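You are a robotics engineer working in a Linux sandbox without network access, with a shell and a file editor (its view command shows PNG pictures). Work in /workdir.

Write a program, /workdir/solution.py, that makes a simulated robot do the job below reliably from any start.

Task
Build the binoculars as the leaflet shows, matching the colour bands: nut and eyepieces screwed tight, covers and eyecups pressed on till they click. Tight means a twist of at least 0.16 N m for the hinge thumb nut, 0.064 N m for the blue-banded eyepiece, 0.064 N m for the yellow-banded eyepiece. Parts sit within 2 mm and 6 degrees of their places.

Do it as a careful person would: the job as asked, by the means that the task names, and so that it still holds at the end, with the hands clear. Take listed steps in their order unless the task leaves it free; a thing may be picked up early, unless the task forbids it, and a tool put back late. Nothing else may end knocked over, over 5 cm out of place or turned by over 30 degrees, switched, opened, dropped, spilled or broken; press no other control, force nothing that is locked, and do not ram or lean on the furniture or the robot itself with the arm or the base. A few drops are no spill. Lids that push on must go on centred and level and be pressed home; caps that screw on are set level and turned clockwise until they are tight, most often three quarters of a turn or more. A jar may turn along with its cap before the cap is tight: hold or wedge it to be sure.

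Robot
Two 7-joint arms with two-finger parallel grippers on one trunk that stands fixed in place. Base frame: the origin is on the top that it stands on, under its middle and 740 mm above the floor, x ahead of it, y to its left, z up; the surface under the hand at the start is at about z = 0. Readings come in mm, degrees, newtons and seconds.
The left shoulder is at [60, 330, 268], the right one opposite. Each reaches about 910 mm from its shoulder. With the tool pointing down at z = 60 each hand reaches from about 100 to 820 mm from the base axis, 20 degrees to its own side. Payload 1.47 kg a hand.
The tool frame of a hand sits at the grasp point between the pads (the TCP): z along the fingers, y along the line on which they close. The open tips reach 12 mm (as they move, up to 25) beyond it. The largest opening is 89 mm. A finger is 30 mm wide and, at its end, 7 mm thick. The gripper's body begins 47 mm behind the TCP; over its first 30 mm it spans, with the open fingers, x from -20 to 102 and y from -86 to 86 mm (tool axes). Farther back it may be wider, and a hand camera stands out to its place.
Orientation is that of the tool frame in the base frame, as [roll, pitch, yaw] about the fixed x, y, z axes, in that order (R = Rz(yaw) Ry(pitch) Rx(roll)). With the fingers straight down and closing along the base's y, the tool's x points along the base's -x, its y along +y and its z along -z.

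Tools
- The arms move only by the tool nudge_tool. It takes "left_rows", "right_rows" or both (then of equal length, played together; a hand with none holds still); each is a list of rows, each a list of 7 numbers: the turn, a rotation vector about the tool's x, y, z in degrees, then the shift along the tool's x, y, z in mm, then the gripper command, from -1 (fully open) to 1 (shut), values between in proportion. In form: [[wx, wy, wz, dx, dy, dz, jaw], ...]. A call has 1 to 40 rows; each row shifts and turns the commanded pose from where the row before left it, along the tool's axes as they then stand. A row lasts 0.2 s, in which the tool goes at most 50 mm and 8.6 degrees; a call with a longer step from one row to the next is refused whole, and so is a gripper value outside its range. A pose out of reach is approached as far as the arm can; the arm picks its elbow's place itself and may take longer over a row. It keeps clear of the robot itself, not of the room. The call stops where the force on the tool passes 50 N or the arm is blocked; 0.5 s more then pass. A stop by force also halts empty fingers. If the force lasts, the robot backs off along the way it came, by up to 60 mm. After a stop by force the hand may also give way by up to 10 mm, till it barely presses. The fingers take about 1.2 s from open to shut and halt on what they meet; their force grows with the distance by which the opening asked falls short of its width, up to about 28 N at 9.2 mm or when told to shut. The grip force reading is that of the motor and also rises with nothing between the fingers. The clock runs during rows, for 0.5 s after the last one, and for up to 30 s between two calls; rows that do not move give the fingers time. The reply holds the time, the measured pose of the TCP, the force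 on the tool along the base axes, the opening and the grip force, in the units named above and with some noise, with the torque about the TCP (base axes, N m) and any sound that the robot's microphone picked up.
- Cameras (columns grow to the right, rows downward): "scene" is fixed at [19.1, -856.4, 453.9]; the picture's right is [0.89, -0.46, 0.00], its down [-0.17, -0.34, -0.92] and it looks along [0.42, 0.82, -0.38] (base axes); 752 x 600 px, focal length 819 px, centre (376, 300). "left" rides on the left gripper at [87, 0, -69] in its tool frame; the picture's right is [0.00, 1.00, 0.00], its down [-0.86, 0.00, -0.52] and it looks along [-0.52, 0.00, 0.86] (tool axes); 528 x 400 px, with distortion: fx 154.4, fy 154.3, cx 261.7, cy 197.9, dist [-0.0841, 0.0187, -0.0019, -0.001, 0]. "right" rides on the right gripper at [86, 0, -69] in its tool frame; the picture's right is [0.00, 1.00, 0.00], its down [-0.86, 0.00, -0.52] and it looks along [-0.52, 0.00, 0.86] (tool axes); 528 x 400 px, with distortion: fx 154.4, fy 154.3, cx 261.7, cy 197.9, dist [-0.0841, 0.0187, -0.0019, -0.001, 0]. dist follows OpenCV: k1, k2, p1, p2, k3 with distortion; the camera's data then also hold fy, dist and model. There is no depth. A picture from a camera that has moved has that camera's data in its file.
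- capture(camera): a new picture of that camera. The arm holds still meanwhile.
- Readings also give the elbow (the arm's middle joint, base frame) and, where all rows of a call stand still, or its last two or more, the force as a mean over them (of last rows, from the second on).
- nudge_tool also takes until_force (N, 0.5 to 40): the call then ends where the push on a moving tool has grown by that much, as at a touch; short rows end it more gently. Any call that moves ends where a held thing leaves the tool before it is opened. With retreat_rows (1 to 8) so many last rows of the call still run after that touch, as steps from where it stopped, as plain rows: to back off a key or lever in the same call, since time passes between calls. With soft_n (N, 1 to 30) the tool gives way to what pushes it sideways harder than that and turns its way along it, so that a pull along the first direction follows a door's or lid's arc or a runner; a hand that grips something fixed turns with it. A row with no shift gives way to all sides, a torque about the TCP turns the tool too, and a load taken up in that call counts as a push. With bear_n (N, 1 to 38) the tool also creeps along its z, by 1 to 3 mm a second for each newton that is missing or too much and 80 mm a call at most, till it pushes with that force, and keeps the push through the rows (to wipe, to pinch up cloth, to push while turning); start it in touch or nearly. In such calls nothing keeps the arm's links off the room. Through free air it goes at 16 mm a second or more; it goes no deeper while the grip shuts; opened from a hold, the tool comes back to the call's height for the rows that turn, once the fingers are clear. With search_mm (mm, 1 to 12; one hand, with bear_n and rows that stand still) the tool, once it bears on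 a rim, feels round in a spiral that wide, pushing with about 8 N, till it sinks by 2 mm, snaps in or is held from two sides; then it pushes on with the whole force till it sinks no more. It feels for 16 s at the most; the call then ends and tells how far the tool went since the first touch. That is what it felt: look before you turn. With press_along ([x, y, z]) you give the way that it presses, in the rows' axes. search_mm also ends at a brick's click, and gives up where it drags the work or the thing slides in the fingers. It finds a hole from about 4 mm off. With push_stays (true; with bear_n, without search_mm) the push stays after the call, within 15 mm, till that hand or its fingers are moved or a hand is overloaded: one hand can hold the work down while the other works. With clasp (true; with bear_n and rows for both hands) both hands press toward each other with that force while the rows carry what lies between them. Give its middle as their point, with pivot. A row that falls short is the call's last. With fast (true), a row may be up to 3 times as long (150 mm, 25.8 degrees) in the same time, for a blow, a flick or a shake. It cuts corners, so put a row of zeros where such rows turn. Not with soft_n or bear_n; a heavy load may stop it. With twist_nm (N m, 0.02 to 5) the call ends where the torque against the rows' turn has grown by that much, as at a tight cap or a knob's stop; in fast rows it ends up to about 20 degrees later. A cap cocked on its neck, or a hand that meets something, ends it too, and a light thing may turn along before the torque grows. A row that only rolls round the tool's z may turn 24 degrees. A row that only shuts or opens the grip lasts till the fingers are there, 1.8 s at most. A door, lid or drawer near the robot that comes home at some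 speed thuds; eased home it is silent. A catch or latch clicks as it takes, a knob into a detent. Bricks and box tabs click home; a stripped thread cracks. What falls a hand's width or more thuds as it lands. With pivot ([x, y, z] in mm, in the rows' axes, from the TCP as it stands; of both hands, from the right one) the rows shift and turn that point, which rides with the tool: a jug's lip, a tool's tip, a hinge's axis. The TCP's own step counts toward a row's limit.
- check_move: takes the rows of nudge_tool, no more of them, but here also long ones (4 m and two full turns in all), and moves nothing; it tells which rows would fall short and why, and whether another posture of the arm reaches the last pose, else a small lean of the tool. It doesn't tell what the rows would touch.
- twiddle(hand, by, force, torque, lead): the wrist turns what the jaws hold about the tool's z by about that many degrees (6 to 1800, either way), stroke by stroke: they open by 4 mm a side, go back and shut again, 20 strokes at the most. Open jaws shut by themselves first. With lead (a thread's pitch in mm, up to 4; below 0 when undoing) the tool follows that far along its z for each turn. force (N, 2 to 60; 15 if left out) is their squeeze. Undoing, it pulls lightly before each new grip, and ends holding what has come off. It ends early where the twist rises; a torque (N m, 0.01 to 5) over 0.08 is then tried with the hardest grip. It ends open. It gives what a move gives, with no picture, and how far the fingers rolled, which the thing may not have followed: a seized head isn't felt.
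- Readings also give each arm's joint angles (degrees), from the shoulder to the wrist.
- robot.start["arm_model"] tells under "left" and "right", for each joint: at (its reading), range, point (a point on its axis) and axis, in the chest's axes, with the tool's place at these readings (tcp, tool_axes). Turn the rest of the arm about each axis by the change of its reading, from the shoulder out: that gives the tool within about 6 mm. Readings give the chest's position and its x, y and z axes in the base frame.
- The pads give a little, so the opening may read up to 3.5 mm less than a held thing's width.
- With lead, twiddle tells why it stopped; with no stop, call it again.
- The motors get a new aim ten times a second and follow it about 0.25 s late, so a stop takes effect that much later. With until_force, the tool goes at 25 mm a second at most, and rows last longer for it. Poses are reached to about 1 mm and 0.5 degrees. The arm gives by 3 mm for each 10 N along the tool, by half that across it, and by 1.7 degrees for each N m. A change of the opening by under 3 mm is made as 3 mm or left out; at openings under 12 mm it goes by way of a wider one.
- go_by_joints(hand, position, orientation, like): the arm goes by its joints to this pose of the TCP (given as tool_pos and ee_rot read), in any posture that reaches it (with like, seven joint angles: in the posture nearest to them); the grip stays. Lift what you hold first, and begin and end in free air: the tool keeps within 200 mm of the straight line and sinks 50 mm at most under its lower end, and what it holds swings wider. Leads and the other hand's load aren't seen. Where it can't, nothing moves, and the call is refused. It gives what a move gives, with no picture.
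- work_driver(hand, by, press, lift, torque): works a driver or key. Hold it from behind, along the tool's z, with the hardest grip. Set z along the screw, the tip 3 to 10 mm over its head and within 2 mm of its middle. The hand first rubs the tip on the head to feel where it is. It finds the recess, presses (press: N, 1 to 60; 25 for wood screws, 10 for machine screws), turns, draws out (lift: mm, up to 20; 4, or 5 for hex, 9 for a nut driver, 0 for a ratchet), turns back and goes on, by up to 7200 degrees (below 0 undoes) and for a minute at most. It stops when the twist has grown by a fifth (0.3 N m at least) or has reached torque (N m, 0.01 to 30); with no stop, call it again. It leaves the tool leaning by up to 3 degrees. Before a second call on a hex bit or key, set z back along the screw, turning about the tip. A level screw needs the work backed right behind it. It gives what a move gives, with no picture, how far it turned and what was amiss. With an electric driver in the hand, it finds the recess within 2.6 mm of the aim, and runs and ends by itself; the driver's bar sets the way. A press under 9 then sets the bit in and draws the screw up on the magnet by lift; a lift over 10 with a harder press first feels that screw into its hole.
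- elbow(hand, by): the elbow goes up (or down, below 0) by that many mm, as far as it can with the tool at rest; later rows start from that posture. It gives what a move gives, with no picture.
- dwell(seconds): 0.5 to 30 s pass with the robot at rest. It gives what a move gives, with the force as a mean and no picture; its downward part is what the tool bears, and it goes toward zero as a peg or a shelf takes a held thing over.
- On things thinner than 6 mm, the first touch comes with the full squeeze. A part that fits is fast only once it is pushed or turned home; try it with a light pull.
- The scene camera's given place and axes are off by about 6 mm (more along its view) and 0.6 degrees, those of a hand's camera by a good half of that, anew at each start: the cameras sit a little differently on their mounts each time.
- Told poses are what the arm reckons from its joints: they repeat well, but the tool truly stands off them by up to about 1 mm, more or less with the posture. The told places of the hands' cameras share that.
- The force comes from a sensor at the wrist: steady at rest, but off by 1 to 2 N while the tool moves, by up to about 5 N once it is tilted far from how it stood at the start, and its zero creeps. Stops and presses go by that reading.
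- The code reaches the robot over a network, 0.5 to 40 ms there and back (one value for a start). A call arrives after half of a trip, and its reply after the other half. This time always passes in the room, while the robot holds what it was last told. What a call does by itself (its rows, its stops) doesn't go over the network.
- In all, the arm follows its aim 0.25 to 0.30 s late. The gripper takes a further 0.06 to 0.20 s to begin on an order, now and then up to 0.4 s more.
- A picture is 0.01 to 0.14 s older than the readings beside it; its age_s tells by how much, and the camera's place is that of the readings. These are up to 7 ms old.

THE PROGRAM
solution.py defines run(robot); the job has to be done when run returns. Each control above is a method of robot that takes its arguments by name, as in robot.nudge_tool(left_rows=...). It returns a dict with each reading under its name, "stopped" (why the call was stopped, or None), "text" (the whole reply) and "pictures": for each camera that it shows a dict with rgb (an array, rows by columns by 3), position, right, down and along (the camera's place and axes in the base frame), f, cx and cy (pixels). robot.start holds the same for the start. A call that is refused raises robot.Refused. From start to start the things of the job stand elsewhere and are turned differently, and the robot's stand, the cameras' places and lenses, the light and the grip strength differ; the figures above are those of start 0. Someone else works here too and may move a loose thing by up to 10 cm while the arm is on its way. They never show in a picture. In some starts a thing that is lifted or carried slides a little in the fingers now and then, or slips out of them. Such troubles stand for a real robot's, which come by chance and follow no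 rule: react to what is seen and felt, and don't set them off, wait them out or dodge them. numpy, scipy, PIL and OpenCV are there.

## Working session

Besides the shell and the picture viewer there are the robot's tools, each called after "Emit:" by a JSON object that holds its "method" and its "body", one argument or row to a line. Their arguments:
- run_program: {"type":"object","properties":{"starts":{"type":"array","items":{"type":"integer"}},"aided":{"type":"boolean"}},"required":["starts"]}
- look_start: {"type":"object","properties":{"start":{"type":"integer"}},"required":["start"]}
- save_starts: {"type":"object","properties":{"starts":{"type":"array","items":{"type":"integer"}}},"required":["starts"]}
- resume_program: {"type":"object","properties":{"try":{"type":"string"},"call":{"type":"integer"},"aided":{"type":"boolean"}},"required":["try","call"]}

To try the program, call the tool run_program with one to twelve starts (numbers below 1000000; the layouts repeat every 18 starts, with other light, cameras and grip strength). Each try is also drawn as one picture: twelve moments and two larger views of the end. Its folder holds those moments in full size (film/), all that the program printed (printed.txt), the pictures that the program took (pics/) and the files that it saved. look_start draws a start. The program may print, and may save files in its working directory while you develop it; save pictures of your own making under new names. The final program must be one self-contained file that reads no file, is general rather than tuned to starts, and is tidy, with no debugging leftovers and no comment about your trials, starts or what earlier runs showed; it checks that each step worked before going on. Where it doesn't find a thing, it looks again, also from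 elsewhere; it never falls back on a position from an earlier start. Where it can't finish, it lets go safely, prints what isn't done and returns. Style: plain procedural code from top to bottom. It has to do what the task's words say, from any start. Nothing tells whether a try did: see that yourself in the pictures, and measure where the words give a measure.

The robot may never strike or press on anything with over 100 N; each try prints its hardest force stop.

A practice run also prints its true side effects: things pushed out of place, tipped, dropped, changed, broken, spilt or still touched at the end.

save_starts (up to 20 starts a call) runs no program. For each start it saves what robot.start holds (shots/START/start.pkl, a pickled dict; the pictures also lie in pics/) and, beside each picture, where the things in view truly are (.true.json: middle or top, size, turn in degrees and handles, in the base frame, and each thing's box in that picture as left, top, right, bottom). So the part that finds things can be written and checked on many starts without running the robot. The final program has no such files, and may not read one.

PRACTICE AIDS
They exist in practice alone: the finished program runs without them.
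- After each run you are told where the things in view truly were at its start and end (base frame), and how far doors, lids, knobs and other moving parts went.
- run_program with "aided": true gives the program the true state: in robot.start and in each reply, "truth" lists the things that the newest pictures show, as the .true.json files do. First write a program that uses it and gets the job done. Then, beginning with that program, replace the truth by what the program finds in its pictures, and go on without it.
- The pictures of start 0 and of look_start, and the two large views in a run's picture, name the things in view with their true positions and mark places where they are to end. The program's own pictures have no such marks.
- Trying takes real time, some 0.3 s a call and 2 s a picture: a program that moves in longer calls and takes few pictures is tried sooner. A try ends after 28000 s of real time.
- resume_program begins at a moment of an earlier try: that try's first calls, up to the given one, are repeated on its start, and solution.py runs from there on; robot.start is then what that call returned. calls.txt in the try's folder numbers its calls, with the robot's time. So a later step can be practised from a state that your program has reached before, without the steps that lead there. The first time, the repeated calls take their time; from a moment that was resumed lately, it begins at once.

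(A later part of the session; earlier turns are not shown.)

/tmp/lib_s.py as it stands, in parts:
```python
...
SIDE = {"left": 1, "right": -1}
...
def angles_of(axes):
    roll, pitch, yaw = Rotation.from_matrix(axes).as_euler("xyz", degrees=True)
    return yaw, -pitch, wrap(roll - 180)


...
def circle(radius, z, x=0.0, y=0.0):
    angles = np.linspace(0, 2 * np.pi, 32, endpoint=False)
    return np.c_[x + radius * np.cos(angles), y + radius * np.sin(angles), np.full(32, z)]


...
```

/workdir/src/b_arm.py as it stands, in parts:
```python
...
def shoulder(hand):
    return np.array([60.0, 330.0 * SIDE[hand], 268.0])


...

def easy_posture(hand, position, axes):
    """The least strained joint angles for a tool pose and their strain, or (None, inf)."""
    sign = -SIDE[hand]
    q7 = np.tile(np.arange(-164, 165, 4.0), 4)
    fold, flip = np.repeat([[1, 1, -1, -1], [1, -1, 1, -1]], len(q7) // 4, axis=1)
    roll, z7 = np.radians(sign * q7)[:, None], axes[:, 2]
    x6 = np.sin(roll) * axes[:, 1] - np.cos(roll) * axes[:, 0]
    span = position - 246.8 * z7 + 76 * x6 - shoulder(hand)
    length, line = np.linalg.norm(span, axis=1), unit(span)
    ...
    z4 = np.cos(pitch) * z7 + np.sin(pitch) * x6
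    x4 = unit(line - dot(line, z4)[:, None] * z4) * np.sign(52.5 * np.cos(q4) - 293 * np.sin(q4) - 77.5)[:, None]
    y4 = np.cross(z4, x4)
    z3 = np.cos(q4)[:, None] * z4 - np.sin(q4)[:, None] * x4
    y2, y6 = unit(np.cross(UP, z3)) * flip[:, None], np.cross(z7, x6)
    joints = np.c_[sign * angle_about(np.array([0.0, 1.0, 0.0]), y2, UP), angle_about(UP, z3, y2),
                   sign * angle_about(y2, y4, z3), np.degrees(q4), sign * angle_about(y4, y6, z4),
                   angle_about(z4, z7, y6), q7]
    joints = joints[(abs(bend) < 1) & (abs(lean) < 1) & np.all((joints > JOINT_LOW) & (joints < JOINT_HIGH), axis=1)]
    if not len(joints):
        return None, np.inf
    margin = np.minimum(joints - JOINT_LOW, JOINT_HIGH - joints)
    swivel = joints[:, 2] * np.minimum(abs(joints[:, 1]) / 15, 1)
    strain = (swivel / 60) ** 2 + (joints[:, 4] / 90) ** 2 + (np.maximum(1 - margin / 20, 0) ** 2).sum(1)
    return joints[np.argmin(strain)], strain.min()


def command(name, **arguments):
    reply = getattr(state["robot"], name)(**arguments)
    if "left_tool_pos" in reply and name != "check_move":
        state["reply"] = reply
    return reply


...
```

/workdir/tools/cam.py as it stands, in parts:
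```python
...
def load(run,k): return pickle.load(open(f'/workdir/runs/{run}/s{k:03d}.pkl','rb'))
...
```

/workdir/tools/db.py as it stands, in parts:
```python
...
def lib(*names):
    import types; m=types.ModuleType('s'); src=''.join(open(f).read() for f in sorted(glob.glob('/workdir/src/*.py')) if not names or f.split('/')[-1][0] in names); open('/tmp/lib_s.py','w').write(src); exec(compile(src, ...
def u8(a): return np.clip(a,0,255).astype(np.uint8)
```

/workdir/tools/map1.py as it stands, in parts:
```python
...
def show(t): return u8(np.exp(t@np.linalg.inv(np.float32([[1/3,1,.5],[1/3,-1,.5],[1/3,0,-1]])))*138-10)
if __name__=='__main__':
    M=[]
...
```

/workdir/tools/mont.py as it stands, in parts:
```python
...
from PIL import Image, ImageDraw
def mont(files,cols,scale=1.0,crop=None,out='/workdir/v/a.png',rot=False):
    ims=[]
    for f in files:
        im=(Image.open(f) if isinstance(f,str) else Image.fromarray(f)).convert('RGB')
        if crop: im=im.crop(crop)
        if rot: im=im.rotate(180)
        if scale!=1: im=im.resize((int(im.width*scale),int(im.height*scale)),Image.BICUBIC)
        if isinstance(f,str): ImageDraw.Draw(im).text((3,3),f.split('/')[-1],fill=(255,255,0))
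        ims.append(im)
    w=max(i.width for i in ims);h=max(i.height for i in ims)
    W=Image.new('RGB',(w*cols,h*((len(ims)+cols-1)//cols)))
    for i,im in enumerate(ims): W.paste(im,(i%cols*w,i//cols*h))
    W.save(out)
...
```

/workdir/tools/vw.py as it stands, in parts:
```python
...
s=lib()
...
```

```bash
cd /workdir; cat src/c_cam* src/d_map* src/e_find* src/f_fit*
```

```text
# ---------------------------------------------------------------- cameras

def picture_axes(picture):
    return np.array([picture["right"], picture["down"], picture["along"]], float)


def nominal_mount(hand):
    """The told place and axes of a hand camera in its tool's frame."""
    picture = state["robot"].start["pictures"][hand]
    position, axes = tool_pose(hand)
    return axes.T @ (np.array(picture["position"]) - position), picture_axes(picture) @ axes


def take_view(hand):
    picture = command("capture", camera=hand)["pictures"][hand]
    return {"hand": hand, "rgb": np.asarray(picture["rgb"], np.float32), "gap": float(reading(hand, "finger_gap")),
            "position": tool_pose(hand)[0], "axes": picture_axes(picture).T @ state["mount"][hand][1],
            "focal": np.array([picture["f"], picture["fy"]]), "centre": np.array([picture["cx"], picture["cy"]]),
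            "dist": np.array(picture["dist"], float)}


def aim(view, error=None):
    """Sets the view's camera place and axes from the tool pose and the mount's error."""
    error = state["mount_error"][view["hand"]] if error is None else error
    place, axes = state["mount"][view["hand"]]
    view["eye"] = view["position"] + view["axes"] @ (place + axes.T @ error[:3])
    view["frame"] = Rotation.from_rotvec(error[3:], degrees=True).as_matrix() @ axes @ view["axes"].T
    return view


def project(view, points):
    local = (points - view["eye"]) @ view["frame"].T
    x, y = np.moveaxis(np.clip(local[..., :2] / np.maximum(local[..., 2:], 1e-3), -4, 4), -1, 0)
    k1, k2, p1, p2 = view["dist"][:4]
    r2 = x * x + y * y
    gain = 1 + k1 * r2 + k2 * r2 * r2
    bent = np.stack([x * gain + 2 * p1 * x * y + p2 * (r2 + 2 * x * x),
                     y * gain + 2 * p2 * x * y + p1 * (r2 + 2 * y * y)], -1)
    return bent * view["focal"] + view["centre"]


def pixels_at(image, spots, how=cv2.INTER_LINEAR):
    return cv2.remap(image, spots.astype(np.float32), None, how)


# ---------------------------------------------------------------- the table from above

MAP_STEP = 2.0
MAP_X = np.arange(-40.0, 720.0, MAP_STEP)
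MAP_Y = np.arange(-640.0, 640.0, MAP_STEP)
MAP = np.stack(np.meshgrid(MAP_X, MAP_Y, [0.0], indexing="ij"), -1)[:, :, 0]


def corners(x0, x1, y0, y1, z0, z1, step=1000):
    """Points that fill a box, at least its corners."""
    sides = [np.linspace(low, high, int((high - low) / step) + 2) for low, high in ((x0, x1), (y0, y1), (z0, z1))]
    return np.stack(np.meshgrid(*sides), -1).reshape(-1, 3)


def open_picture(view, hiding=()):
    """How many pixels each pixel lies from the hand, from the given solids and from the picture's border."""
    half = view["gap"] / 2
    fingers = [corners(-17, 17, half - 1, half + 9, -30, tip_reach(view["gap"]) + 1),
               corners(-20, 20, half - 1, half + 35, -47, -28)]
    free = np.zeros(view["rgb"].shape[:2], np.uint8)
    free[2:280, 2:-2] = 1
    for solid in [view["position"] + block * [1, side, 1] @ view["axes"].T for block in fingers for side in (1, -1)] + list(hiding):
        spots = np.clip(project(view, solid), -2000, 2000)
        cv2.fillConvexPoly(free, cv2.convexHull(np.round(spots).astype(np.int32)), 0)
    return cv2.distanceTransform(free, cv2.DIST_L2, 3)


def tones(rgb):
    """Lightness, red against green and yellow against blue, on a logarithmic scale."""
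    return np.log(np.maximum(rgb, 0) + 10) @ np.float32([[1 / 3, 1, 0.5], [1 / 3, -1, 0.5], [1 / 3, 0, -1]])


def table_tone(tone, weight):
    """The tone of the bare table at each cell, carried on under whatever lies on it."""
    level = np.median(tone[weight > 0.2 * weight.max()], axis=0)
    for spread, slack in ((40, 0.45), (20, 0.25), (14, 0.12)):
        off = abs(tone - level)
        bare = np.float32((off[..., 0] < slack) & (off[..., 1:].max(-1) < 0.09) & (weight > 0))[..., None]
        share = cv2.GaussianBlur(bare, (0, 0), spread)[..., None] + 0.03
        level = level + cv2.GaussianBlur((tone - level) * bare, (0, 0), spread) / share
    return level


def top_map(views, height, hiding=()):
    """Blends the views into a map of tones relative to the table's; also gives how well each cell is seen."""
    total, seen = np.zeros(MAP.shape, np.float32), np.zeros(MAP.shape[:2], np.float32)
    points = MAP + height * UP
    for view in views:
        spots, ray = project(aim(view), points), unit(points - view["eye"])
        clear = np.minimum(open_picture(view) / 15, 1) * np.minimum(open_picture(view, hiding) / 3, 1)
        weight = np.float32(pixels_at(clear, spots) * np.maximum(-ray[..., 2] - 0.5, 0) ** 4
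                            * np.clip((ray @ view["frame"][2] - 0.45) * 10, 0, 1))
        tone = tones(pixels_at(view["rgb"], spots))
        total += weight[..., None] * (tone - table_tone(tone, weight))
        seen += weight
    return total / (seen[..., None] + 1e-7), seen



# ---------------------------------------------------------------- finding the parts on the map

BLACK, OLIVE, BLUE, YELLOW = (-1.1, 0, 0), (-0.33, -0.1, 0.4), (-0.2, -0.27, -0.5), (-0.17, 0.18, 0.85)
# A kind, whether it lies on its side, and its patches on the map: each a tone and a radius or (x0, x1, y0, y1).
LOOKS = [
    ("collar", False, [((-0.15, 0.24, 0.9), 9.5), ((-1.0, 0.24, 0.8), 4.5)]),
    ("red ring", False, [((-0.2, 0.9, 0.52), 14.5), ((-0.95, 0.7, 0.4), 4.5)]),
    ("nut", False, [((0.47, 0.04, 0.08), 11.3)]),
    ("mounted prism", False, [((-0.62, 0.03, 0.05), (-23, 23, -12.5, 12.5))]),
    ("bare prism", False, [((-0.3, 0, 0), (-18, 18, -13, 13))]),
    ("dioptre ring", False, [((0.4, 0.04, 0.08), 17), ((-0.38, 0, 0.02), 12.3)]),
    ("eyecup", False, [((-1.3, 0, 0), 18.5), ((-0.57, 0, 0), 9)]),
] + [look for colour, band in (("blue", BLUE), ("yellow", YELLOW)) for look in (
    (colour + " cover", True, [(OLIVE, (-39, 19, -31, 31)), (band, (22, 33, -4, 27))]),
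    (colour + " cover", True, [(OLIVE, (-39, 19, -31, 31)), (band, (22, 33, -27, 4))]),
    (colour + " cover", False, [(OLIVE, (-31, 31, -31, 31)), (band, (-25, 3, -25, 3)), (BLACK, (-21, -1, -21, -1))]),
    (colour + " eyepiece", True, [(BLACK, (-19, 19, -12, 12)), (band, (2, 12, -12, 12))]),
    (colour + " eyepiece", False, [(np.add(BLACK, band) / 2, 15), (BLACK, 9)]))]
LOW_MAP, HIGH_MAP = 9.0, 46.0
PLATE = (-45, 46, -100, 100)
PIN_TOP = 105.0
PILLARS = (([0, 0, 0], 60), ([60, 330, 0], 74), ([60, -330, 0], 74))


def best_pattern(picture, zones, headings, region):
    """Where in a region of the map the weighted means over some rectangles add up highest: fit, place, heading."""
    half = int(max(np.abs(shape).max() for _, shape, _ in zones) / MAP_STEP) + 4
    cells = np.stack(np.meshgrid(*[np.arange(-half, half + 1) * MAP_STEP] * 2, indexing="ij"), -1)
    results = []
    for heading in headings:
        gaps = [(weight, outside(shape, cells @ about("z", heading)[:2, :2]), depth) for weight, shape, depth in zones]
        masks = [(weight, (gap <= 0) & (gap > -depth)) for weight, gap, depth in gaps]
        fit = cv2.filter2D(picture, -1, np.float32(sum(weight * mask / mask.sum() for weight, mask in masks)))
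        fit *= outside(region, MAP) < 0
        results.append((fit.max(), MAP[np.unravel_index(fit.argmax(), fit.shape)], heading))
    return max(results, key=lambda result: result[0])


def find_stand_and_leaflet(views):
    """Finds the bright stand plate with the dark body on it, and the leaflet's pale front edge behind them."""
    tone = top_map(views, LOW_MAP)[0]
    zones = ((1, (-44, 44, -98, 98), 10), (-1, (-52, 52, -106, 106), 8), (-0.5, (-24, 24, -62, 62), 24))
    fit, state["body"], _ = best_pattern(np.clip(tone[..., 0], -0.4, 0.4), zones, [0], (130, 500, -300, 300))
    pale = np.clip(tone[..., 0] + 2 * tone[..., 2], -0.1, 0.5)
    zones = ((1, (0, 10, -210, 210), 9), (-1, (-12, -2, -210, 210), 9))
    state["leaflet"] = best_pattern(pale, zones, np.arange(-15, 15.1, 1.5), (state["body"][0] + 120, 700, -400, 400))[1:]
    return fit > 0.25


def body_top():
    return max([PIN_TOP] + [part["place"][2] + extent(part)[2] for part in state["fitted"]])


def body_hull():
    return state["body"] + corners(-31, 31, -76, 76, 9, body_top() - 12)


def tall_things():
    """The leaflet and the body, as points whose hulls hide the table behind them."""
    place, heading = state["leaflet"]
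    sheet = corners(0, 1, -212, 212, 0, 268, step=30)
    sheet[:, 0] = sheet[:, 2] / 2.4 + sheet[:, 0] * (268 - sheet[:, 2]) * 0.7 - 4
    return [place + sheet @ about("z", heading).T, body_hull()]


def template(patches, heading):
    """The tones of some patches on map cells about their middle, and the cells on which to compare them."""
    half = int(max(np.max(np.abs(shape)) for _, shape in patches) * 0.75) + 7
    cells = np.stack(np.meshgrid(*[np.arange(-half, half + 1) * MAP_STEP] * 2, indexing="ij"), -1)
    gaps = [outside(shape, cells @ about("z", heading)[:2, :2]) for _, shape in patches]
    away = np.min(gaps, axis=0)
    paint = np.exp(-np.maximum(away, 0) / 7)[..., None] * [-0.22, 0, 0]
    for (tone, _), gap in zip(patches, gaps):
        paint += (tone - paint) / (1 + np.exp(gap / 1.1))[..., None]
    return np.float32(paint), np.float32(away < 9)


def matches(tone, kind, lying, patches):
    """The likely places of a part with this look; a fit of 1 is perfect and one of 0 is bare table."""
    stress = np.float32([1.0, 2.5, 1.8])
    tone = cv2.GaussianBlur(tone * stress, (0, 0), 0.8)
    power = (tone ** 2).sum(-1)
    headings = [0] if np.isscalar(patches[0][1]) else range(0, 180 if "prism" in kind else 360, 12)
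    fits = []
    for heading in headings:
        paint, window = template(patches, heading)
        paint = cv2.GaussianBlur(paint * stress, (0, 0), 0.8) * window[..., None]
        shared = sum(cv2.filter2D(tone[..., k], -1, paint[..., k]) for k in range(3))
        fits.append(2 * shared / (cv2.filter2D(power, -1, window) + (paint ** 2).sum()))
    best, turn = np.max(fits, axis=0), np.argmax(fits, axis=0)
    peaks = np.argwhere((best == cv2.dilate(best, np.ones((11, 11)))) & (best > 0.55))
    return [{"kind": kind, "fit": best[i, j], "place": MAP[i, j], "heading": headings[turn[i, j]], "lying": lying, "roll": 0}
            for i, j in peaks]


def find_parts(maps, wanted):
    """The best match on the maps for each entry in the list of wanted kinds, as far as they are seen."""
    free = (outside(PLATE, MAP - state["body"]) > 0)[..., None]
    found, wanted = [], list(wanted)
    likely = [part for look in LOOKS if look[0] in wanted
              for part in matches(maps[HIGH_MAP if "cover" in look[0] else LOW_MAP] * free, *look)]
    for part in sorted(likely, key=lambda part: -part["fit"]):
        apart = [footprint(other, part["place"]) for other in found] + [outside(r, part["place"] - at) for at, r in PILLARS]
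        if part["kind"] in wanted and min(apart) > 7:
            wanted.remove(part["kind"])
            found.append(part)
    return found


def find_furniture(tone, seen):
    """The heights of what stands on the table besides the job's own things."""
    known = [footprint(part, MAP) - (26 if "cover" in part["kind"] else 9) for part in state["parts"]]
    place, heading = state["leaflet"]
    on_leaflet = (MAP - place) @ about("z", heading)
    known += [outside(PLATE, MAP - state["body"]) - 10, outside((-12, 400, -220, 220), on_leaflet)]
    marked = ((abs(tone[..., 0]) > 0.2) | (abs(tone[..., 1:]).max(-1) > 0.1)) & (np.min(known, axis=0) > 0)
    marked = cv2.morphologyEx(np.uint8(marked & (MAP[..., 0] > state["body"][0] + 120)), cv2.MORPH_CLOSE, np.ones((5, 5)))
    marked = cv2.morphologyEx(marked, cv2.MORPH_OPEN, np.ones((9, 9)))
    heights = np.maximum(85.0 * np.maximum.accumulate(marked, axis=0), 8.0 * (seen < 2e-5))
    slope = np.clip(14 + 2.4 * on_leaflet[..., 0], 5, 272) * (outside((-8, 400, -213, 213), on_leaflet) < 0)
    return np.maximum(heights, slope)


# ---------------------------------------------------------------- measuring a part by its edges

def circle(radius, z, x=0.0, y=0.0):
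    angles = np.linspace(0, 2 * np.pi, 32, endpoint=False)
    return np.c_[x + radius * np.cos(angles), y + radius * np.sin(angles), np.full(32, z)]


def drum(radius, z0, z1, x=0.0, y=0.0):
    return np.vstack([circle(radius, z0, x, y), circle(radius, z1, x, y)])


def cover_solids(side):
    posts = [np.vstack([drum(5, 0, 50, x, y), circle(2, 54, x, y)]) for x in (-24.6, 24.6) for y in (-24, 24)]
    return [np.vstack(posts), drum(15.3, 54, 71, -10.9, -9.6 * side)]


def prism_side(y):
    return np.vstack([corners(-21, 21, y, y, 0, 2), corners(-3, 3, y, y, 20, 20)])


EYEPIECE = [drum(10.4, 0, 6), drum(11.2, 6, 20), drum(11.9, 20, 36)]
# Each part is made of convex solids; its rims are loops that show within its outline as well.
SOLIDS = {
    "collar": [drum(9, 0, 14)], "red ring": [drum(14, 0, 10)], "nut": [np.vstack([drum(12, 0, 11), circle(10.7, 14)])],
    "mounted prism": [corners(-21, 21, -11, 11, 0, 20)], "bare prism": [prism_side(10.2)],
    "blue cover": cover_solids(1), "yellow cover": cover_solids(-1),
    "blue eyepiece": EYEPIECE, "yellow eyepiece": EYEPIECE,
    "dioptre ring": [drum(17, 0, 9)], "eyecup": [drum(17.1, 0, 18)],
}
RIMS = {"collar": [circle(4.6, 14)], "red ring": [circle(4.6, 10)], "dioptre ring": [circle(12.8, 9)],
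        "bare prism": [prism_side(-10.2)]}


def outline(view, kind, origin, axes):
    """Points on the edges of a part as the view sees them, and for each a point a little farther along its edge."""
    solids = [origin + solid @ axes.T for solid in SOLIDS[kind] + RIMS.get(kind, [])]
    flats = [np.float32(project(view, solid)) for solid in solids]
    hulls = [cv2.convexHull(flat, returnPoints=False)[:, 0] for flat in flats]
    edges = []
    for k, hull in enumerate(hulls):
        loop = np.r_[hull, hull[0]]
        way = np.r_[0, np.cumsum(np.linalg.norm(np.diff(flats[k][loop], axis=0), axis=1))]
        marks = np.arange(0, way[-1] - 0.3, max(1.5, way[-1] / 150)) + [[0], [0.3]]
        pairs = np.stack([np.interp(marks, way, values) for values in solids[k][loop].T], -1)
        others = [flats[m][hulls[m]] for m in range(len(SOLIDS[kind])) if m != k < len(SOLIDS[kind])]
        shown = [all(cv2.pointPolygonTest(other, spot, True) < -1 for other in others) for spot in project(view, pairs[0]).tolist()]
        edges.append(pairs[:, shown])
    return np.concatenate(edges, axis=1)


def normals(view, points, ahead):
    along = project(view, ahead) - project(view, points)
    return unit(np.c_[-along[:, 1], along[:, 0]])


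def solids_of(part):
    origin, axes = part_pose(part)
    return [origin + solid @ axes.T for solid in SOLIDS[part["kind"]]]


def with_slopes(view, others=()):
    """Adds the view's open pixels and their colour gradients; the stand, the body and other parts are left out."""
    hiding = [state["body"] + corners(*PLATE, 0, 8), body_hull()] + [solid for part in others for solid in solids_of(part)]
    smooth = cv2.GaussianBlur(view["rgb"], (0, 0), 0.7) / np.median(view["rgb"][20:200, 150:380])
    view["open"] = np.minimum(open_picture(aim(view)), open_picture(view, hiding) - 1)
    view["slopes"] = [np.gradient(smooth, axis=axis) * (view["open"] > 1)[..., None] for axis in (1, 0)]
    return view


def edge_support(view, spots, across):
    """How clearly the view shows an edge at each spot, from 0 to 1."""
    right, down = view["slopes"]
    change = (pixels_at(right, spots, cv2.INTER_CUBIC) * across[:, :1] + pixels_at(down, spots, cv2.INTER_CUBIC) * across[:, 1:])
    strength = np.linalg.norm(change, axis=-1)
    return strength / (strength + 0.12)


def shifted(points, middle, frame, move):
    """Points after a move in the plane of the frame's first two axes and a turn about its third."""
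    return (points - middle) @ Rotation.from_rotvec(frame[:, 2] * move[2], degrees=True).as_matrix().T + middle + frame[:, :2] @ move[:2]


def fit_pose(views, kind, origin, axes, frame, reach, turn):
    """Slides and turns a part in the frame's plane till its outline meets the edges in the views best."""
    while reach > 0.15:
        middle = origin + axes[:, 2] * SIZES[kind][2] / 2
        steps = np.linspace(-1, 1, max(7, int(1.5 * reach) | 1))
        moves = np.stack(np.meshgrid(steps * reach, steps * reach, np.linspace(-turn, turn, 7 if turn else 1)), -1).reshape(-1, 3)
        total, count = np.zeros(len(moves)), 1e-9
        for view in views:
            if abs(project(view, middle) - view["centre"]).max() > 300:
                continue
            points, ahead = outline(view, kind, origin, axes)
            spots = project(view, points)
            shown = pixels_at(view["open"], spots[None])[0] > 1
            if shown.sum() > 5:
                rates = np.array([project(view, shifted(points, middle, frame, move)) - spots for move in np.eye(3)])
                trials = spots[shown] + np.tensordot(moves, rates[:, shown], 1)
                total += edge_support(view, trials, normals(view, points, ahead)[shown]).sum(1)
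                count += shown.sum()
        move = moves[total.argmax()]
        origin, axes = shifted(origin, middle, frame, move), Rotation.from_rotvec(frame[:, 2] * move[2], degrees=True).as_matrix() @ axes
        reach, turn = min(reach / 3.5, 2.9), turn / 2.5
    return origin, axes, total.max() / count


def measure(part, views, reach, turn):
    """The part with the place and heading that the views show, and their support for it."""
    start = part_pose(part)[1]
    origin, axes, support = fit_pose(views, part["kind"], *part_pose(part), np.eye(3), reach, 0 if is_round(part) else turn)
    middle = origin + axes[:, 2] * SIZES[part["kind"]][2] / 2
    return dict(part, place=middle * [1, 1, 0], heading=part["heading"] + bearing((axes @ start.T)[:, 0]), support=support)


def band_match(part, view):
    """The share of a banded part's band, as far as it faces the camera, that shows the band's colour."""
    colour, name = part["kind"].split()
    radius, height, x, y = (15.3, 62, -10.9, -9.6 if colour == "blue" else 9.6) if name == "cover" else (11.9, 25, 0, 0)
    origin, axes = part_pose(part)
    points = origin + drum(radius, height - 2, height + 2, x, y) @ axes.T
    facing = dot(unit(points - points.mean(0)), unit(view["eye"] - points))
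    seen = tones(pixels_at(view["rgb"], project(view, points[np.argsort(facing)[-16:]][None]))[0])
    _, red, yellow = (seen - tones(np.median(view["rgb"][20:200, 150:380], axis=(0, 1)))).T
    return np.mean(yellow < -0.25 if colour == "blue" else (yellow > 0.4) & (red > 0.06))


def best_measure(part, changes, views, reach):
    """Measures a part as it is thought to be and with each of some changes; gives what fits best."""
    def merit(trial):
        band = np.mean([band_match(trial, view) for view in views]) if views and part["kind"].startswith(("blue", "yellow")) else 0
        return trial["support"] + 0.2 * band + 0.015 * (trial is trials[0])
    trials = [measure(dict(part, **change), views, reach, 12) for change in [{}] + changes]
    return max(trials, key=merit)


def identify(part, views, reach):
    """Measures a part, trying a prism at every heading and a banded part on each of its sides."""
    turns = (20, -20, 40, -40, 60, -60, 80, -80) if "prism" in part["kind"] else () if is_round(part) else (28, -28)
    part = best_measure(part, [{"heading": part["heading"] + turn} for turn in turns], views, reach)
    if "cover" in part["kind"]:
        ways = itertools.product((0, 90, 180, 270), [(False, 0)] + [(True, roll) for roll in (0, 90, 180, 270)])
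    elif "eyepiece" in part["kind"]:
        ways = [(0, (False, 0))] + [(turn, (True, 0)) for turn in range(0, 360, 180 if part["lying"] else 30)]
    else:
        return part
    return best_measure(part, [{"heading": part["heading"] + turn, "lying": lying, "roll": roll} for turn, (lying, roll) in ways], views, 12)


def sharpen(part, views):
    """Measures a part from the map in the views that see it most steeply."""
    def steepness(view):
        shown = pixels_at(view["open"], project(view, part["place"][None, None]))[0, 0] > 12
        return shown * unit(view["eye"] - part["place"])[2]
    views = [view for view in sorted(views, key=steepness)[-4:] if steepness(view) > 0.5]
    return identify(part, views, 8)
```

```bash
cd /workdir; tail -50 solution.py; ls runs/033_start0; cat tools/vw.py | head -20; python3 - <<'E'
import pickle,collections,re
for r in (0,1):
    D=pickle.load(open(f'runs/033_start{r}/cm.pk','rb'))
    print(len(D)); print(collections.Counter((re.sub(r'[-\d.]+','#',str(d[3]))[:110], None if d[2] is None else d[2]>=10) for d in D).most_common(14))
E
```

```text
def free_spots(grip, seat):
    """Yields tool poses that set a held part down where its next grip is easy, with the part as it then is."""
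    hand, part, standing = grip["hand"], grip["part"], grip["purpose"] == "stand"
    maps, (origin, own_axes) = surroundings(part), grip["held"]
    room = cv2.distanceTransform(np.uint8(maps[0] == 0), cv2.DIST_L2, 5)[::10, ::10] * MAP_STEP
    places = MAP[::10, ::10]
    usable = (room > max(extent(part)[:2]) / 2 + 35) & (abs(places[..., 1] - state["body"][1] / 4) < 450) & (places[..., 0] > 150)
    radius = np.linalg.norm((places - shoulder(hand))[..., :2], axis=-1)
    effort = (abs(radius - (500 if standing else 400)) + np.linalg.norm(places - part["place"], axis=-1) / 3
              + 3 * np.maximum(110 - room, 0))
    points = hand_points(grip["width"], grip["width"] + SPARE_GAP)
    for place in places[usable][np.argsort(effort[usable])][:250]:
        for twist in (0, 30, -30, 60, -60, 90, -90, 130, -130):
            axes = attitude(bearing(place - shoulder(hand)) + twist, STAND_TILT if standing else grip["spec"][1])
            lying = part["lying"] and not standing
            there = dict(part, place=place, heading=bearing(axes @ own_axes[:, 2 * lying]), lying=lying)
            position = part_pose(there)[0] - axes @ origin
            drawn_back = position - 55 * axes[:, 2] + 60 * UP
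            if pose_cost(hand, position + UP, axes, points, maps) < 0.7 and easy_posture(hand, drawn_back, axes)[1] < 0.9:
                if any(grip["cost"] < 1.2 for grip in good_grips(there, next_purpose(there), seat, maps)):
                    yield position, axes, there
                    break

import pickle,re
def run(robot):
    state.update(robot=robot, reply=robot.start, jaw=dict.fromkeys(SIDE, -1.0), body=np.array([316.,0,0]), pin={}, parts=[], fitted=[], furniture=np.clip(2.4 * (MAP[..., 0] - 390), 140, 272))
    state.update(aim={hand: tool_pose(hand) for hand in SIDE})
    for h in SIDE: park(h)
    for h in SIDE: set_gap(h,45)
    print(state['reply']['left_elbow'],state['reply']['right_elbow'],state['reply']['left_joint angles'])
    rng=np.random.default_rng(int(robot.start['left_tool_pos'][1]*10)%1000); out=[]
    for n in range(420):
        hand=('left','right')[n%2]; sg=SIDE[hand]
        target=[np.array([0,0,0.]),np.array([60,-330.*sg,0]),np.array([60,330.*sg,0])][rng.choice(3,p=[.35,.45,.2])]
        a=rng.uniform(-80,80); z=rng.choice([30,45,100,160])
        while 1:
            p0=target+toward(a)*330+z*UP; b=bearing(p0-shoulder(hand))
            ax=attitude(b+rng.uniform(-150,150),rng.choice([0,0,0,-30,-15,15,30,60,60]),rng.choice([0,0,0,12,-12,25,-25]))
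            if easy_posture(hand,p0,ax)[1]<1.2: break
            a=rng.uniform(-80,80)
        sw=swing(hand,p0,ax); sw=[(p+(320+(z-320)*k/(len(sw)-1))*UP,f) for k,(p,f) in enumerate(sw)]
        sw=[sw[int(round(k))] for k in np.linspace(0,len(sw)-1,11)[1:]]
        poses=sw+[(p0-toward(a)*9*k,ax) for k in range(1,31)]
        r=robot.check_move(**{hand+'_rows':[[*map(float,row),state['jaw'][hand]] for row in rows_through(hand,poses)]})
        t=r.get(hand+' hand would fall short'); m=re.search(r'\(row (\d+): ([^;]*)',str(t))
        if n==0: print({k:str(v)[:300] for k,v in r.items()})
        out.append((hand,poses,int(m[1])-1 if m else None,m[2] if m else ''))
    pickle.dump(out,open('cm.pk','wb'))
calls.txt
cm.pk
film
film.png
pics
printed.txt
solution.py
from db import *; import cv2
s=lib()
def views(pat,tags=None,kind=''):
    for f in sorted(glob.glob(f'/workdir/runs/{pat}/view*.pkl')):
        idx=f.rsplit('/',1)[0]+'/index.pk'
        if idx not in IDX:
            try: IDX[idx]=pickle.load(open(idx,'rb'))
            except Exception:
                IDX[idx]={}
                for g in glob.glob(idx[:-8]+'view*.pkl'):
                    v=pickle.load(open(g,'rb')); IDX[idx][g]=(v['tag'],v['grip']['part']['kind'] if v['grip'] else '')
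                pickle.dump(IDX[idx],open(idx,'wb'))
        t,k=IDX[idx][f]
        if (tags is None or t in tags) and kind in k:
            v=big(pickle.load(open(f,'rb'))); v['name']=f.split('/')[-2].split('start')[1]+':'+f[-8:-4]; yield v
IDX={}
def true_of(v):
    g=v['grip']; k=g['part']['kind']; ref=v['position']+15*v['axes'][:,2] if v['tag']!='take' else g['part']['place']
    T=[t for t in v['truth'] or [] if AB.get(t['name'])==k]
    return min(T,key=lambda t:np.linalg.norm(t['centre']-ref)) if T else None
420
[(("the arm would meet the robot's body", True), 214), (('the arm would meet the other arm', True), 115), (('the arm would meet the other arm', False), 27), (('joint # at its end (# is at the shoulder)', True), 22), (('', None), 16), (('joint #, # at its end (# is at the shoulder)', True), 11), (("the arm would meet the robot's body", False), 10), (('joint #, #, # at its end (# is at the shoulder)', True), 2), (('the arm is stretched', True), 2), (("the arm can't take that pose from this posture", False), 1)]
420
[(("the arm would meet the robot's body", True), 201), (('the arm would meet the other arm', True), 129), (("the arm would meet the robot's body", False), 21), (('', None), 21), (('the arm would meet the other arm', False), 20), (('joint # at its end (# is at the shoulder)', True), 13), (('joint #, # at its end (# is at the shoulder)', True), 10), (('the arm is stretched', True), 3), (('joint #, #, # at its end (# is at the shoulder)', True), 2)]
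```

```bash
cd /workdir; cat > tools/cm1.py <<'E'
from vw import *
import collections
D=[d for r in (0,1) for d in pickle.load(open(f'/workdir/runs/033_start{r}/cm.pk','rb'))]
def tgt(d):
    h,P,_,_=d; sg=s.SIDE[h]; a,b=P[10][0],P[-1][0]; u=(b-a)/np.linalg.norm(b-a); t=(a+u*321)[:2]
    return 'trunk' if abs(t[1])<100 else 'own' if t[1]*sg>0 else 'other'
print(collections.Counter((tgt(d),d[3][:32]) for d in D if d[2] is not None and d[2]>=10))
import matplotlib; matplotlib.use('Agg'); import matplotlib.pyplot as plt
fig,ax=plt.subplots(2,3,figsize=(16,10))
for d in D:
    h,P,k,why=d
    if k is None or k<11 or 'meet' not in why: continue
    p,a=P[k]; sg=s.SIDE[h]; t=tgt(d); c={'trunk':(0,0),'own':(60,330*sg),'other':(60,-330*sg)}[t]
    pts=p-np.outer(np.linspace(20,250,24),a[:,2]); dist=np.hypot(*(pts[:,:2]-c).T); i=dist.argmin()
    j=['trunk','own','other'].index(t); tilt=s.angles_of(a)[1]
    ax[0,j].scatter(pts[i,0],pts[i,1]*sg,c=[p[2]],vmin=0,vmax=170,s=18,marker='x' if 'other' in why else 'o',cmap='jet')
    ax[1,j].scatter(dist[i],pts[i,2],c=[i],vmin=0,vmax=23,s=18,marker='x' if 'other' in why else 'o',cmap='jet')
for a in ax[0]: a.set_aspect('equal'); a.grid()
for a in ax[1]: a.grid()
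plt.tight_layout(); plt.savefig('/workdir/v/a.png',dpi=70)
E
cd tools; python3 cm1.py
```

```text
Counter({('other', 'the arm would meet the other arm'): 231, ('trunk', "the arm would meet the robot's b"): 152, ('own', "the arm would meet the robot's b"): 137, ('other', "the arm would meet the robot's b"): 126, ('own', 'joint 4 at its end (1 is at the '): 34, ('own', 'joint 2, 4 at its end (1 is at t'): 15, ('trunk', 'the arm would meet the other arm'): 13, ('other', 'the arm is stretched'): 5, ('own', 'joint 4, 7 at its end (1 is at t'): 4, ('other', 'joint 1, 2, 5 at its end (1 is a'): 2, ('other', 'joint 1, 5 at its end (1 is at t'): 2, ('own', 'joint 2, 4, 7 at its end (1 is a'): 1, ('other', 'joint 1 at its end (1 is at the '): 1, ('trunk', 'joint 1, 2, 5 at its end (1 is a'): 1})Traceback (most recent call last):
  File "/workdir/tools/cm1.py", line 8, in <module>
    import matplotlib; matplotlib.use('Agg'); import matplotlib.pyplot as plt
    ^^^^^^^^^^^^^^^^^
ModuleNotFoundError: No module named 'matplotlib'
```

View /workdir/v/a.png

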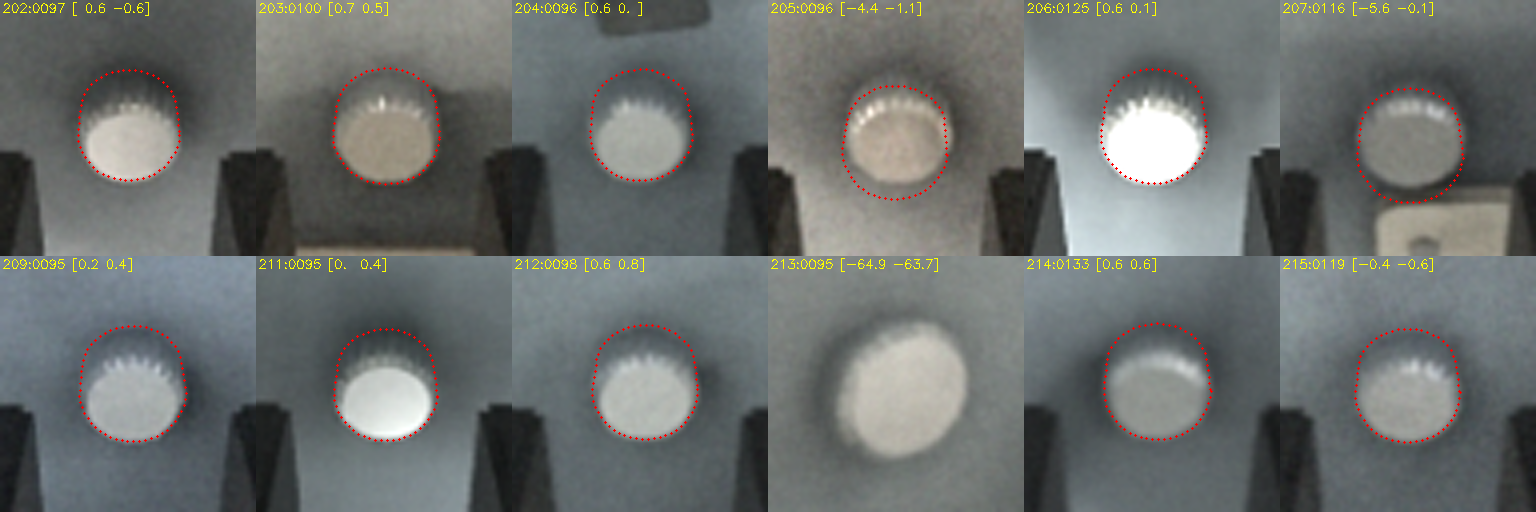

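```bash
cd /workdir; cat > tools/cm1.py <<'E'
from vw import *
import collections
D=[d for r in (0,1) for d in pickle.load(open(f'/workdir/runs/033_start{r}/cm.pk','rb'))]
def tgt(d):
    h,P,_,_=d; sg=s.SIDE[h]; a,b=P[10][0],P[-1][0]; u=(b-a)/np.linalg.norm(b-a); t=(a+u*321)[:2]
    return 'trunk' if abs(t[1])<100 else 'own' if t[1]*sg>0 else 'other'
if __name__=='__main__':
  im=np.full((1000,1500,3),255,np.uint8)
  for d in D:
    h,P,k,why=d
    if k is None or k<11 or 'meet' not in why: continue
    p,a=P[k]; sg=s.SIDE[h]; t=tgt(d); c=np.array({'trunk':(0,0),'own':(60,330*sg),'other':(60,-330*sg)}[t])
    pts=p-np.outer(np.linspace(0,250,26),a[:,2]); dist=np.hypot(*(pts[:,:2]-c).T); i=dist.argmin()
    j=['trunk','own','other'].index(t); tilt=s.angles_of(a)[1]
    col={-30:(255,0,0),-15:(255,128,0),0:(0,0,0),15:(0,160,0),30:(0,160,255),60:(0,0,255)}[int(round(tilt))]
    q=pts[i,:2]-c
    cv2.circle(im,(int(500*j+100+q[0]*.9),int(250-q[1]*sg*.9)),3,col,-1 if 'other' in why else 1)
    cv2.circle(im,(int(500*j+dist[i]*1.5),int(990-pts[i,2])),3,col,-1 if 'other' in why else 1)
  for j in range(3):
    for r in (100,200): cv2.circle(im,(500*j+100,250),int(r*.9),(200,200,200),1); cv2.line(im,(500*j+int(r*1.5),520),(500*j+int(r*1.5),990),(200,200,200))
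  for z in (100,200,300,400): cv2.line(im,(0,990-z),(1500,990-z),(200,200,200))
  cv2.imwrite('/workdir/v/a.png',im)
E
cd tools; python3 cm1.py
```

```text
(no output)
```

View /workdir/v/a.png

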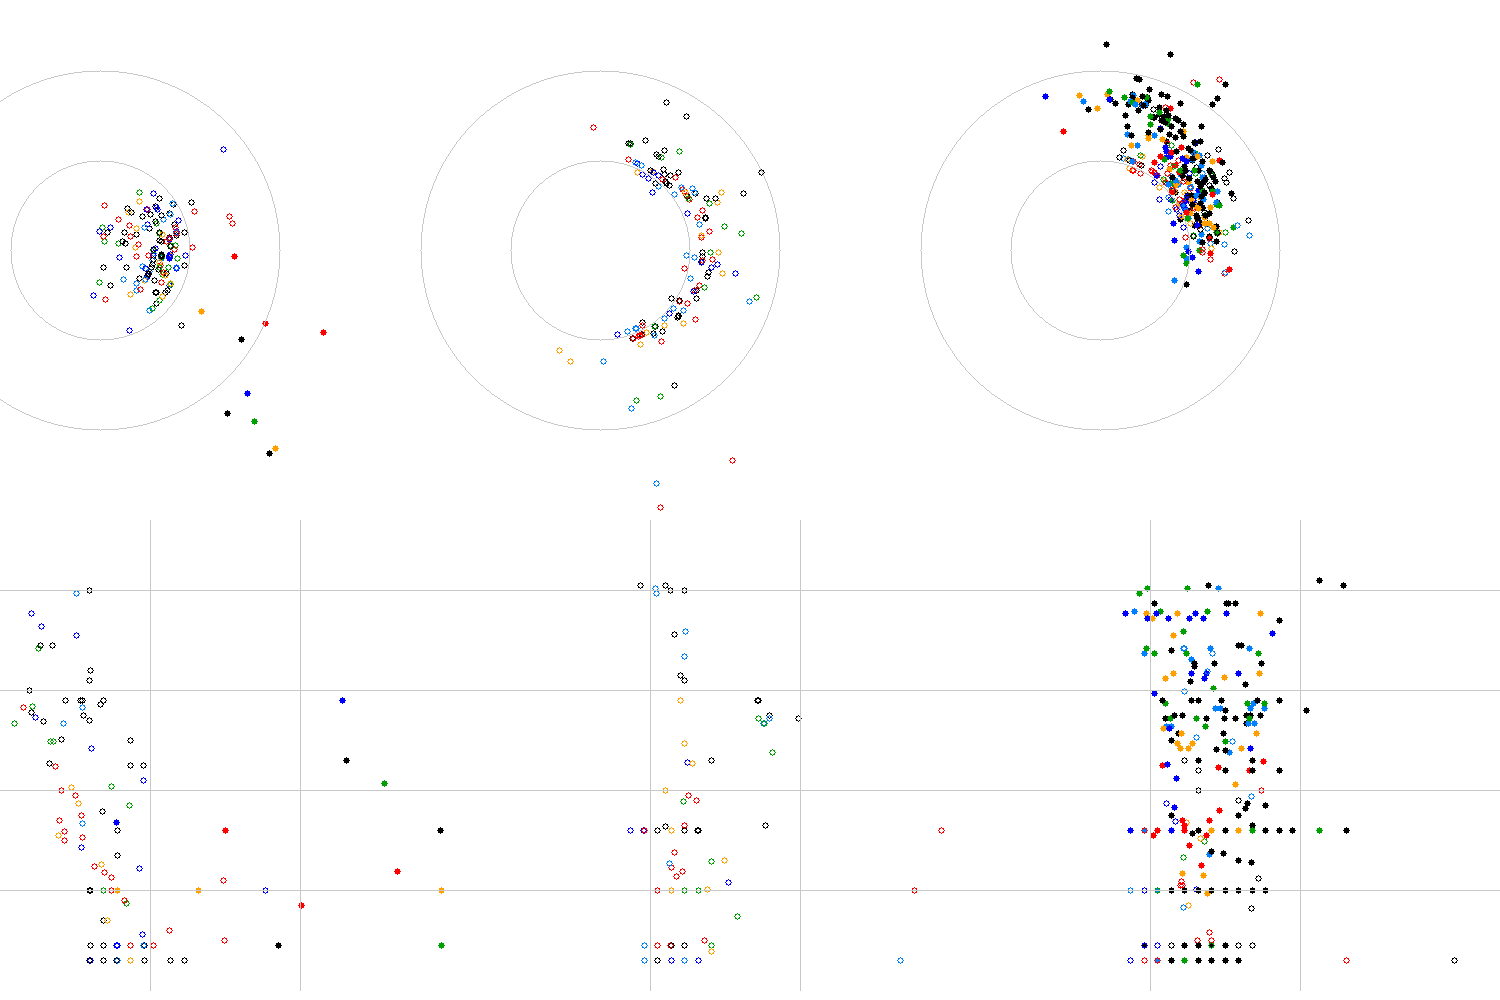

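```bash
cd /workdir; cat > tools/cm2.py <<'E'
from cm1 import *
import inspect,re
src=open('/workdir/src/b_arm.py').read(); a=src.index('def easy_posture'); b=src.index('def command')
f=src[a:b].replace('def easy_posture','def ep2').replace('joints = joints[(abs(bend)','ok = ((abs(bend)').replace('axis=1)]\n    if not','axis=1))\n    joints = joints[ok]\n    if not').replace('return None, np.inf','return None').replace('return joints[np.argmin(strain)], strain.min()','k=np.argmin(strain); return (span+shoulder(hand))[ok][k], z4[ok][k], strain.min(), joints[k]')
ns=dict(vars(s)) if hasattr(s,'__dict__') else s; exec(f,ns); ep2=ns['ep2']
def pts(h,p,a):
    r=ep2(h,p,a)
    if r is None: return None
    w,z4,st,q=r
    P=np.vstack([p-np.outer([0,80,160,247],a[:,2]),p+a@[75,0,-85],w-np.outer([0,110,220],z4)])
    return P*[1,s.SIDE[h],1],st
X=[]
for d in D:
    h,P,k,why=d
    if k is None or k<11 or 'meet' not in why: continue
    A,B=pts(h,*P[k-1]),pts(h,*P[k])
    if A and B and B[1]<1.6: X.append(((A[0]+B[0])/2,tgt(d),why,s.angles_of(P[k][1]),B[1]))
Q=np.array([x[0] for x in X]); print(len(Q))
def dists(x,Q):
    out=[]
    for c,top,r in (((0,0),x[8],x[11]),((60,330),x[9],x[12]),((60,-330),x[10],x[13])):
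        out.append(np.sqrt(((Q[...,:2]-c)**2).sum(-1)+np.maximum(Q[...,2]-top,0)**2)-r-x[:8])
    return np.array(out)
def res(x): return np.r_[dists(x,Q).min((0,2)),(x-x0)*.02]
x0=np.array([25,45,45,45,25,50,50,50,100,300,500,40,65,70.])
from scipy.optimize import least_squares
r=least_squares(res,x0,loss='soft_l1',f_scale=5); print(r.x.round())
e=res(r.x)[:len(Q)]; d=dists(r.x,Q)
for t in ('trunk','own','other'):
    m=np.array([x[1]==t for x in X]); print(t,m.sum(),np.percentile(e[m],[1,5,25,50,75,95,99]).round(),collections.Counter(d.min(0).argmin(1)[m].tolist()))
for i in np.argsort(-e)[:12]: print(e[i].round(),X[i][1:3],np.round(X[i][3]),round(X[i][4],1),Q[i][0].round(),Q[i][5].round())
E
cd tools; python3 cm2.py
```

```text
539
[ 36.  59.  42.  56.  20.  33.  50.  50. 122. 300. 500.  34.  72.  80.]
trunk 151 [-29. -24.  -7.   1.  12.  26.  40.] Counter({1: 64, 0: 56, 3: 15, 4: 12, 2: 4})
own 34 [-16. -12.  -8.   1.   4.  18.  25.] Counter({0: 23, 1: 8, 3: 2, 4: 1})
other 354 [-36. -25. -10.  -1.  16.  44.  64.] Counter({1: 121, 3: 104, 0: 64, 4: 61, 5: 3, 2: 1})
70.0 ('trunk', "the arm would meet the robot's body") [-27.  60. -12.] 0.2 [172. 161. 160.] [ 13.  67. 341.]
69.0 ('other', 'the arm would meet the other arm') [-139.   -0.   12.] 0.0 [ 202. -142.  160.] [157. -30. 388.]
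68.0 ('other', 'the arm would meet the other arm') [-86.  -0.  12.] 0.0 [121. -93. 160.] [ 80. -22. 405.]
68.0 ('other', 'the arm would meet the other arm') [130.  15.   0.] 0.0 [ 171. -143.  160.] [173. -29. 392.]
67.0 ('other', 'the arm would meet the other arm') [-113.   -0.   25.] 0.1 [ 140. -109.  160.] [ 73.   2. 384.]
61.0 ('other', 'the arm would meet the other arm') [-58.   0.   0.] 0.0 [ 102. -135.  160.] [ 96. -59. 407.]
60.0 ('other', 'the arm would meet the other arm') [-169.   -0.   -0.] 0.0 [ 187. -165.  160.] [170. -91. 407.]
56.0 ('other', 'the arm would meet the other arm') [178.  15. -12.] 0.1 [  97. -162.  160.] [124. -40. 386.]
54.0 ('other', 'the arm would meet the other arm') [-69.  -0.  12.] 0.9 [ 116. -148.  160.] [ 69. -54. 396.]
52.0 ('trunk', "the arm would meet the robot's body") [153. -15.  12.] 0.0 [ 83. -96. 160.] [ 66.  49. 373.]
52.0 ('other', 'the arm would meet the other arm') [-56.  -0.   0.] 0.0 [ 152. -163.  160.] [139. -88. 407.]
52.0 ('other', 'the arm would meet the other arm') [11. -0.  0.] 0.0 [ 130. -153.  100.] [121. -78. 347.]
```

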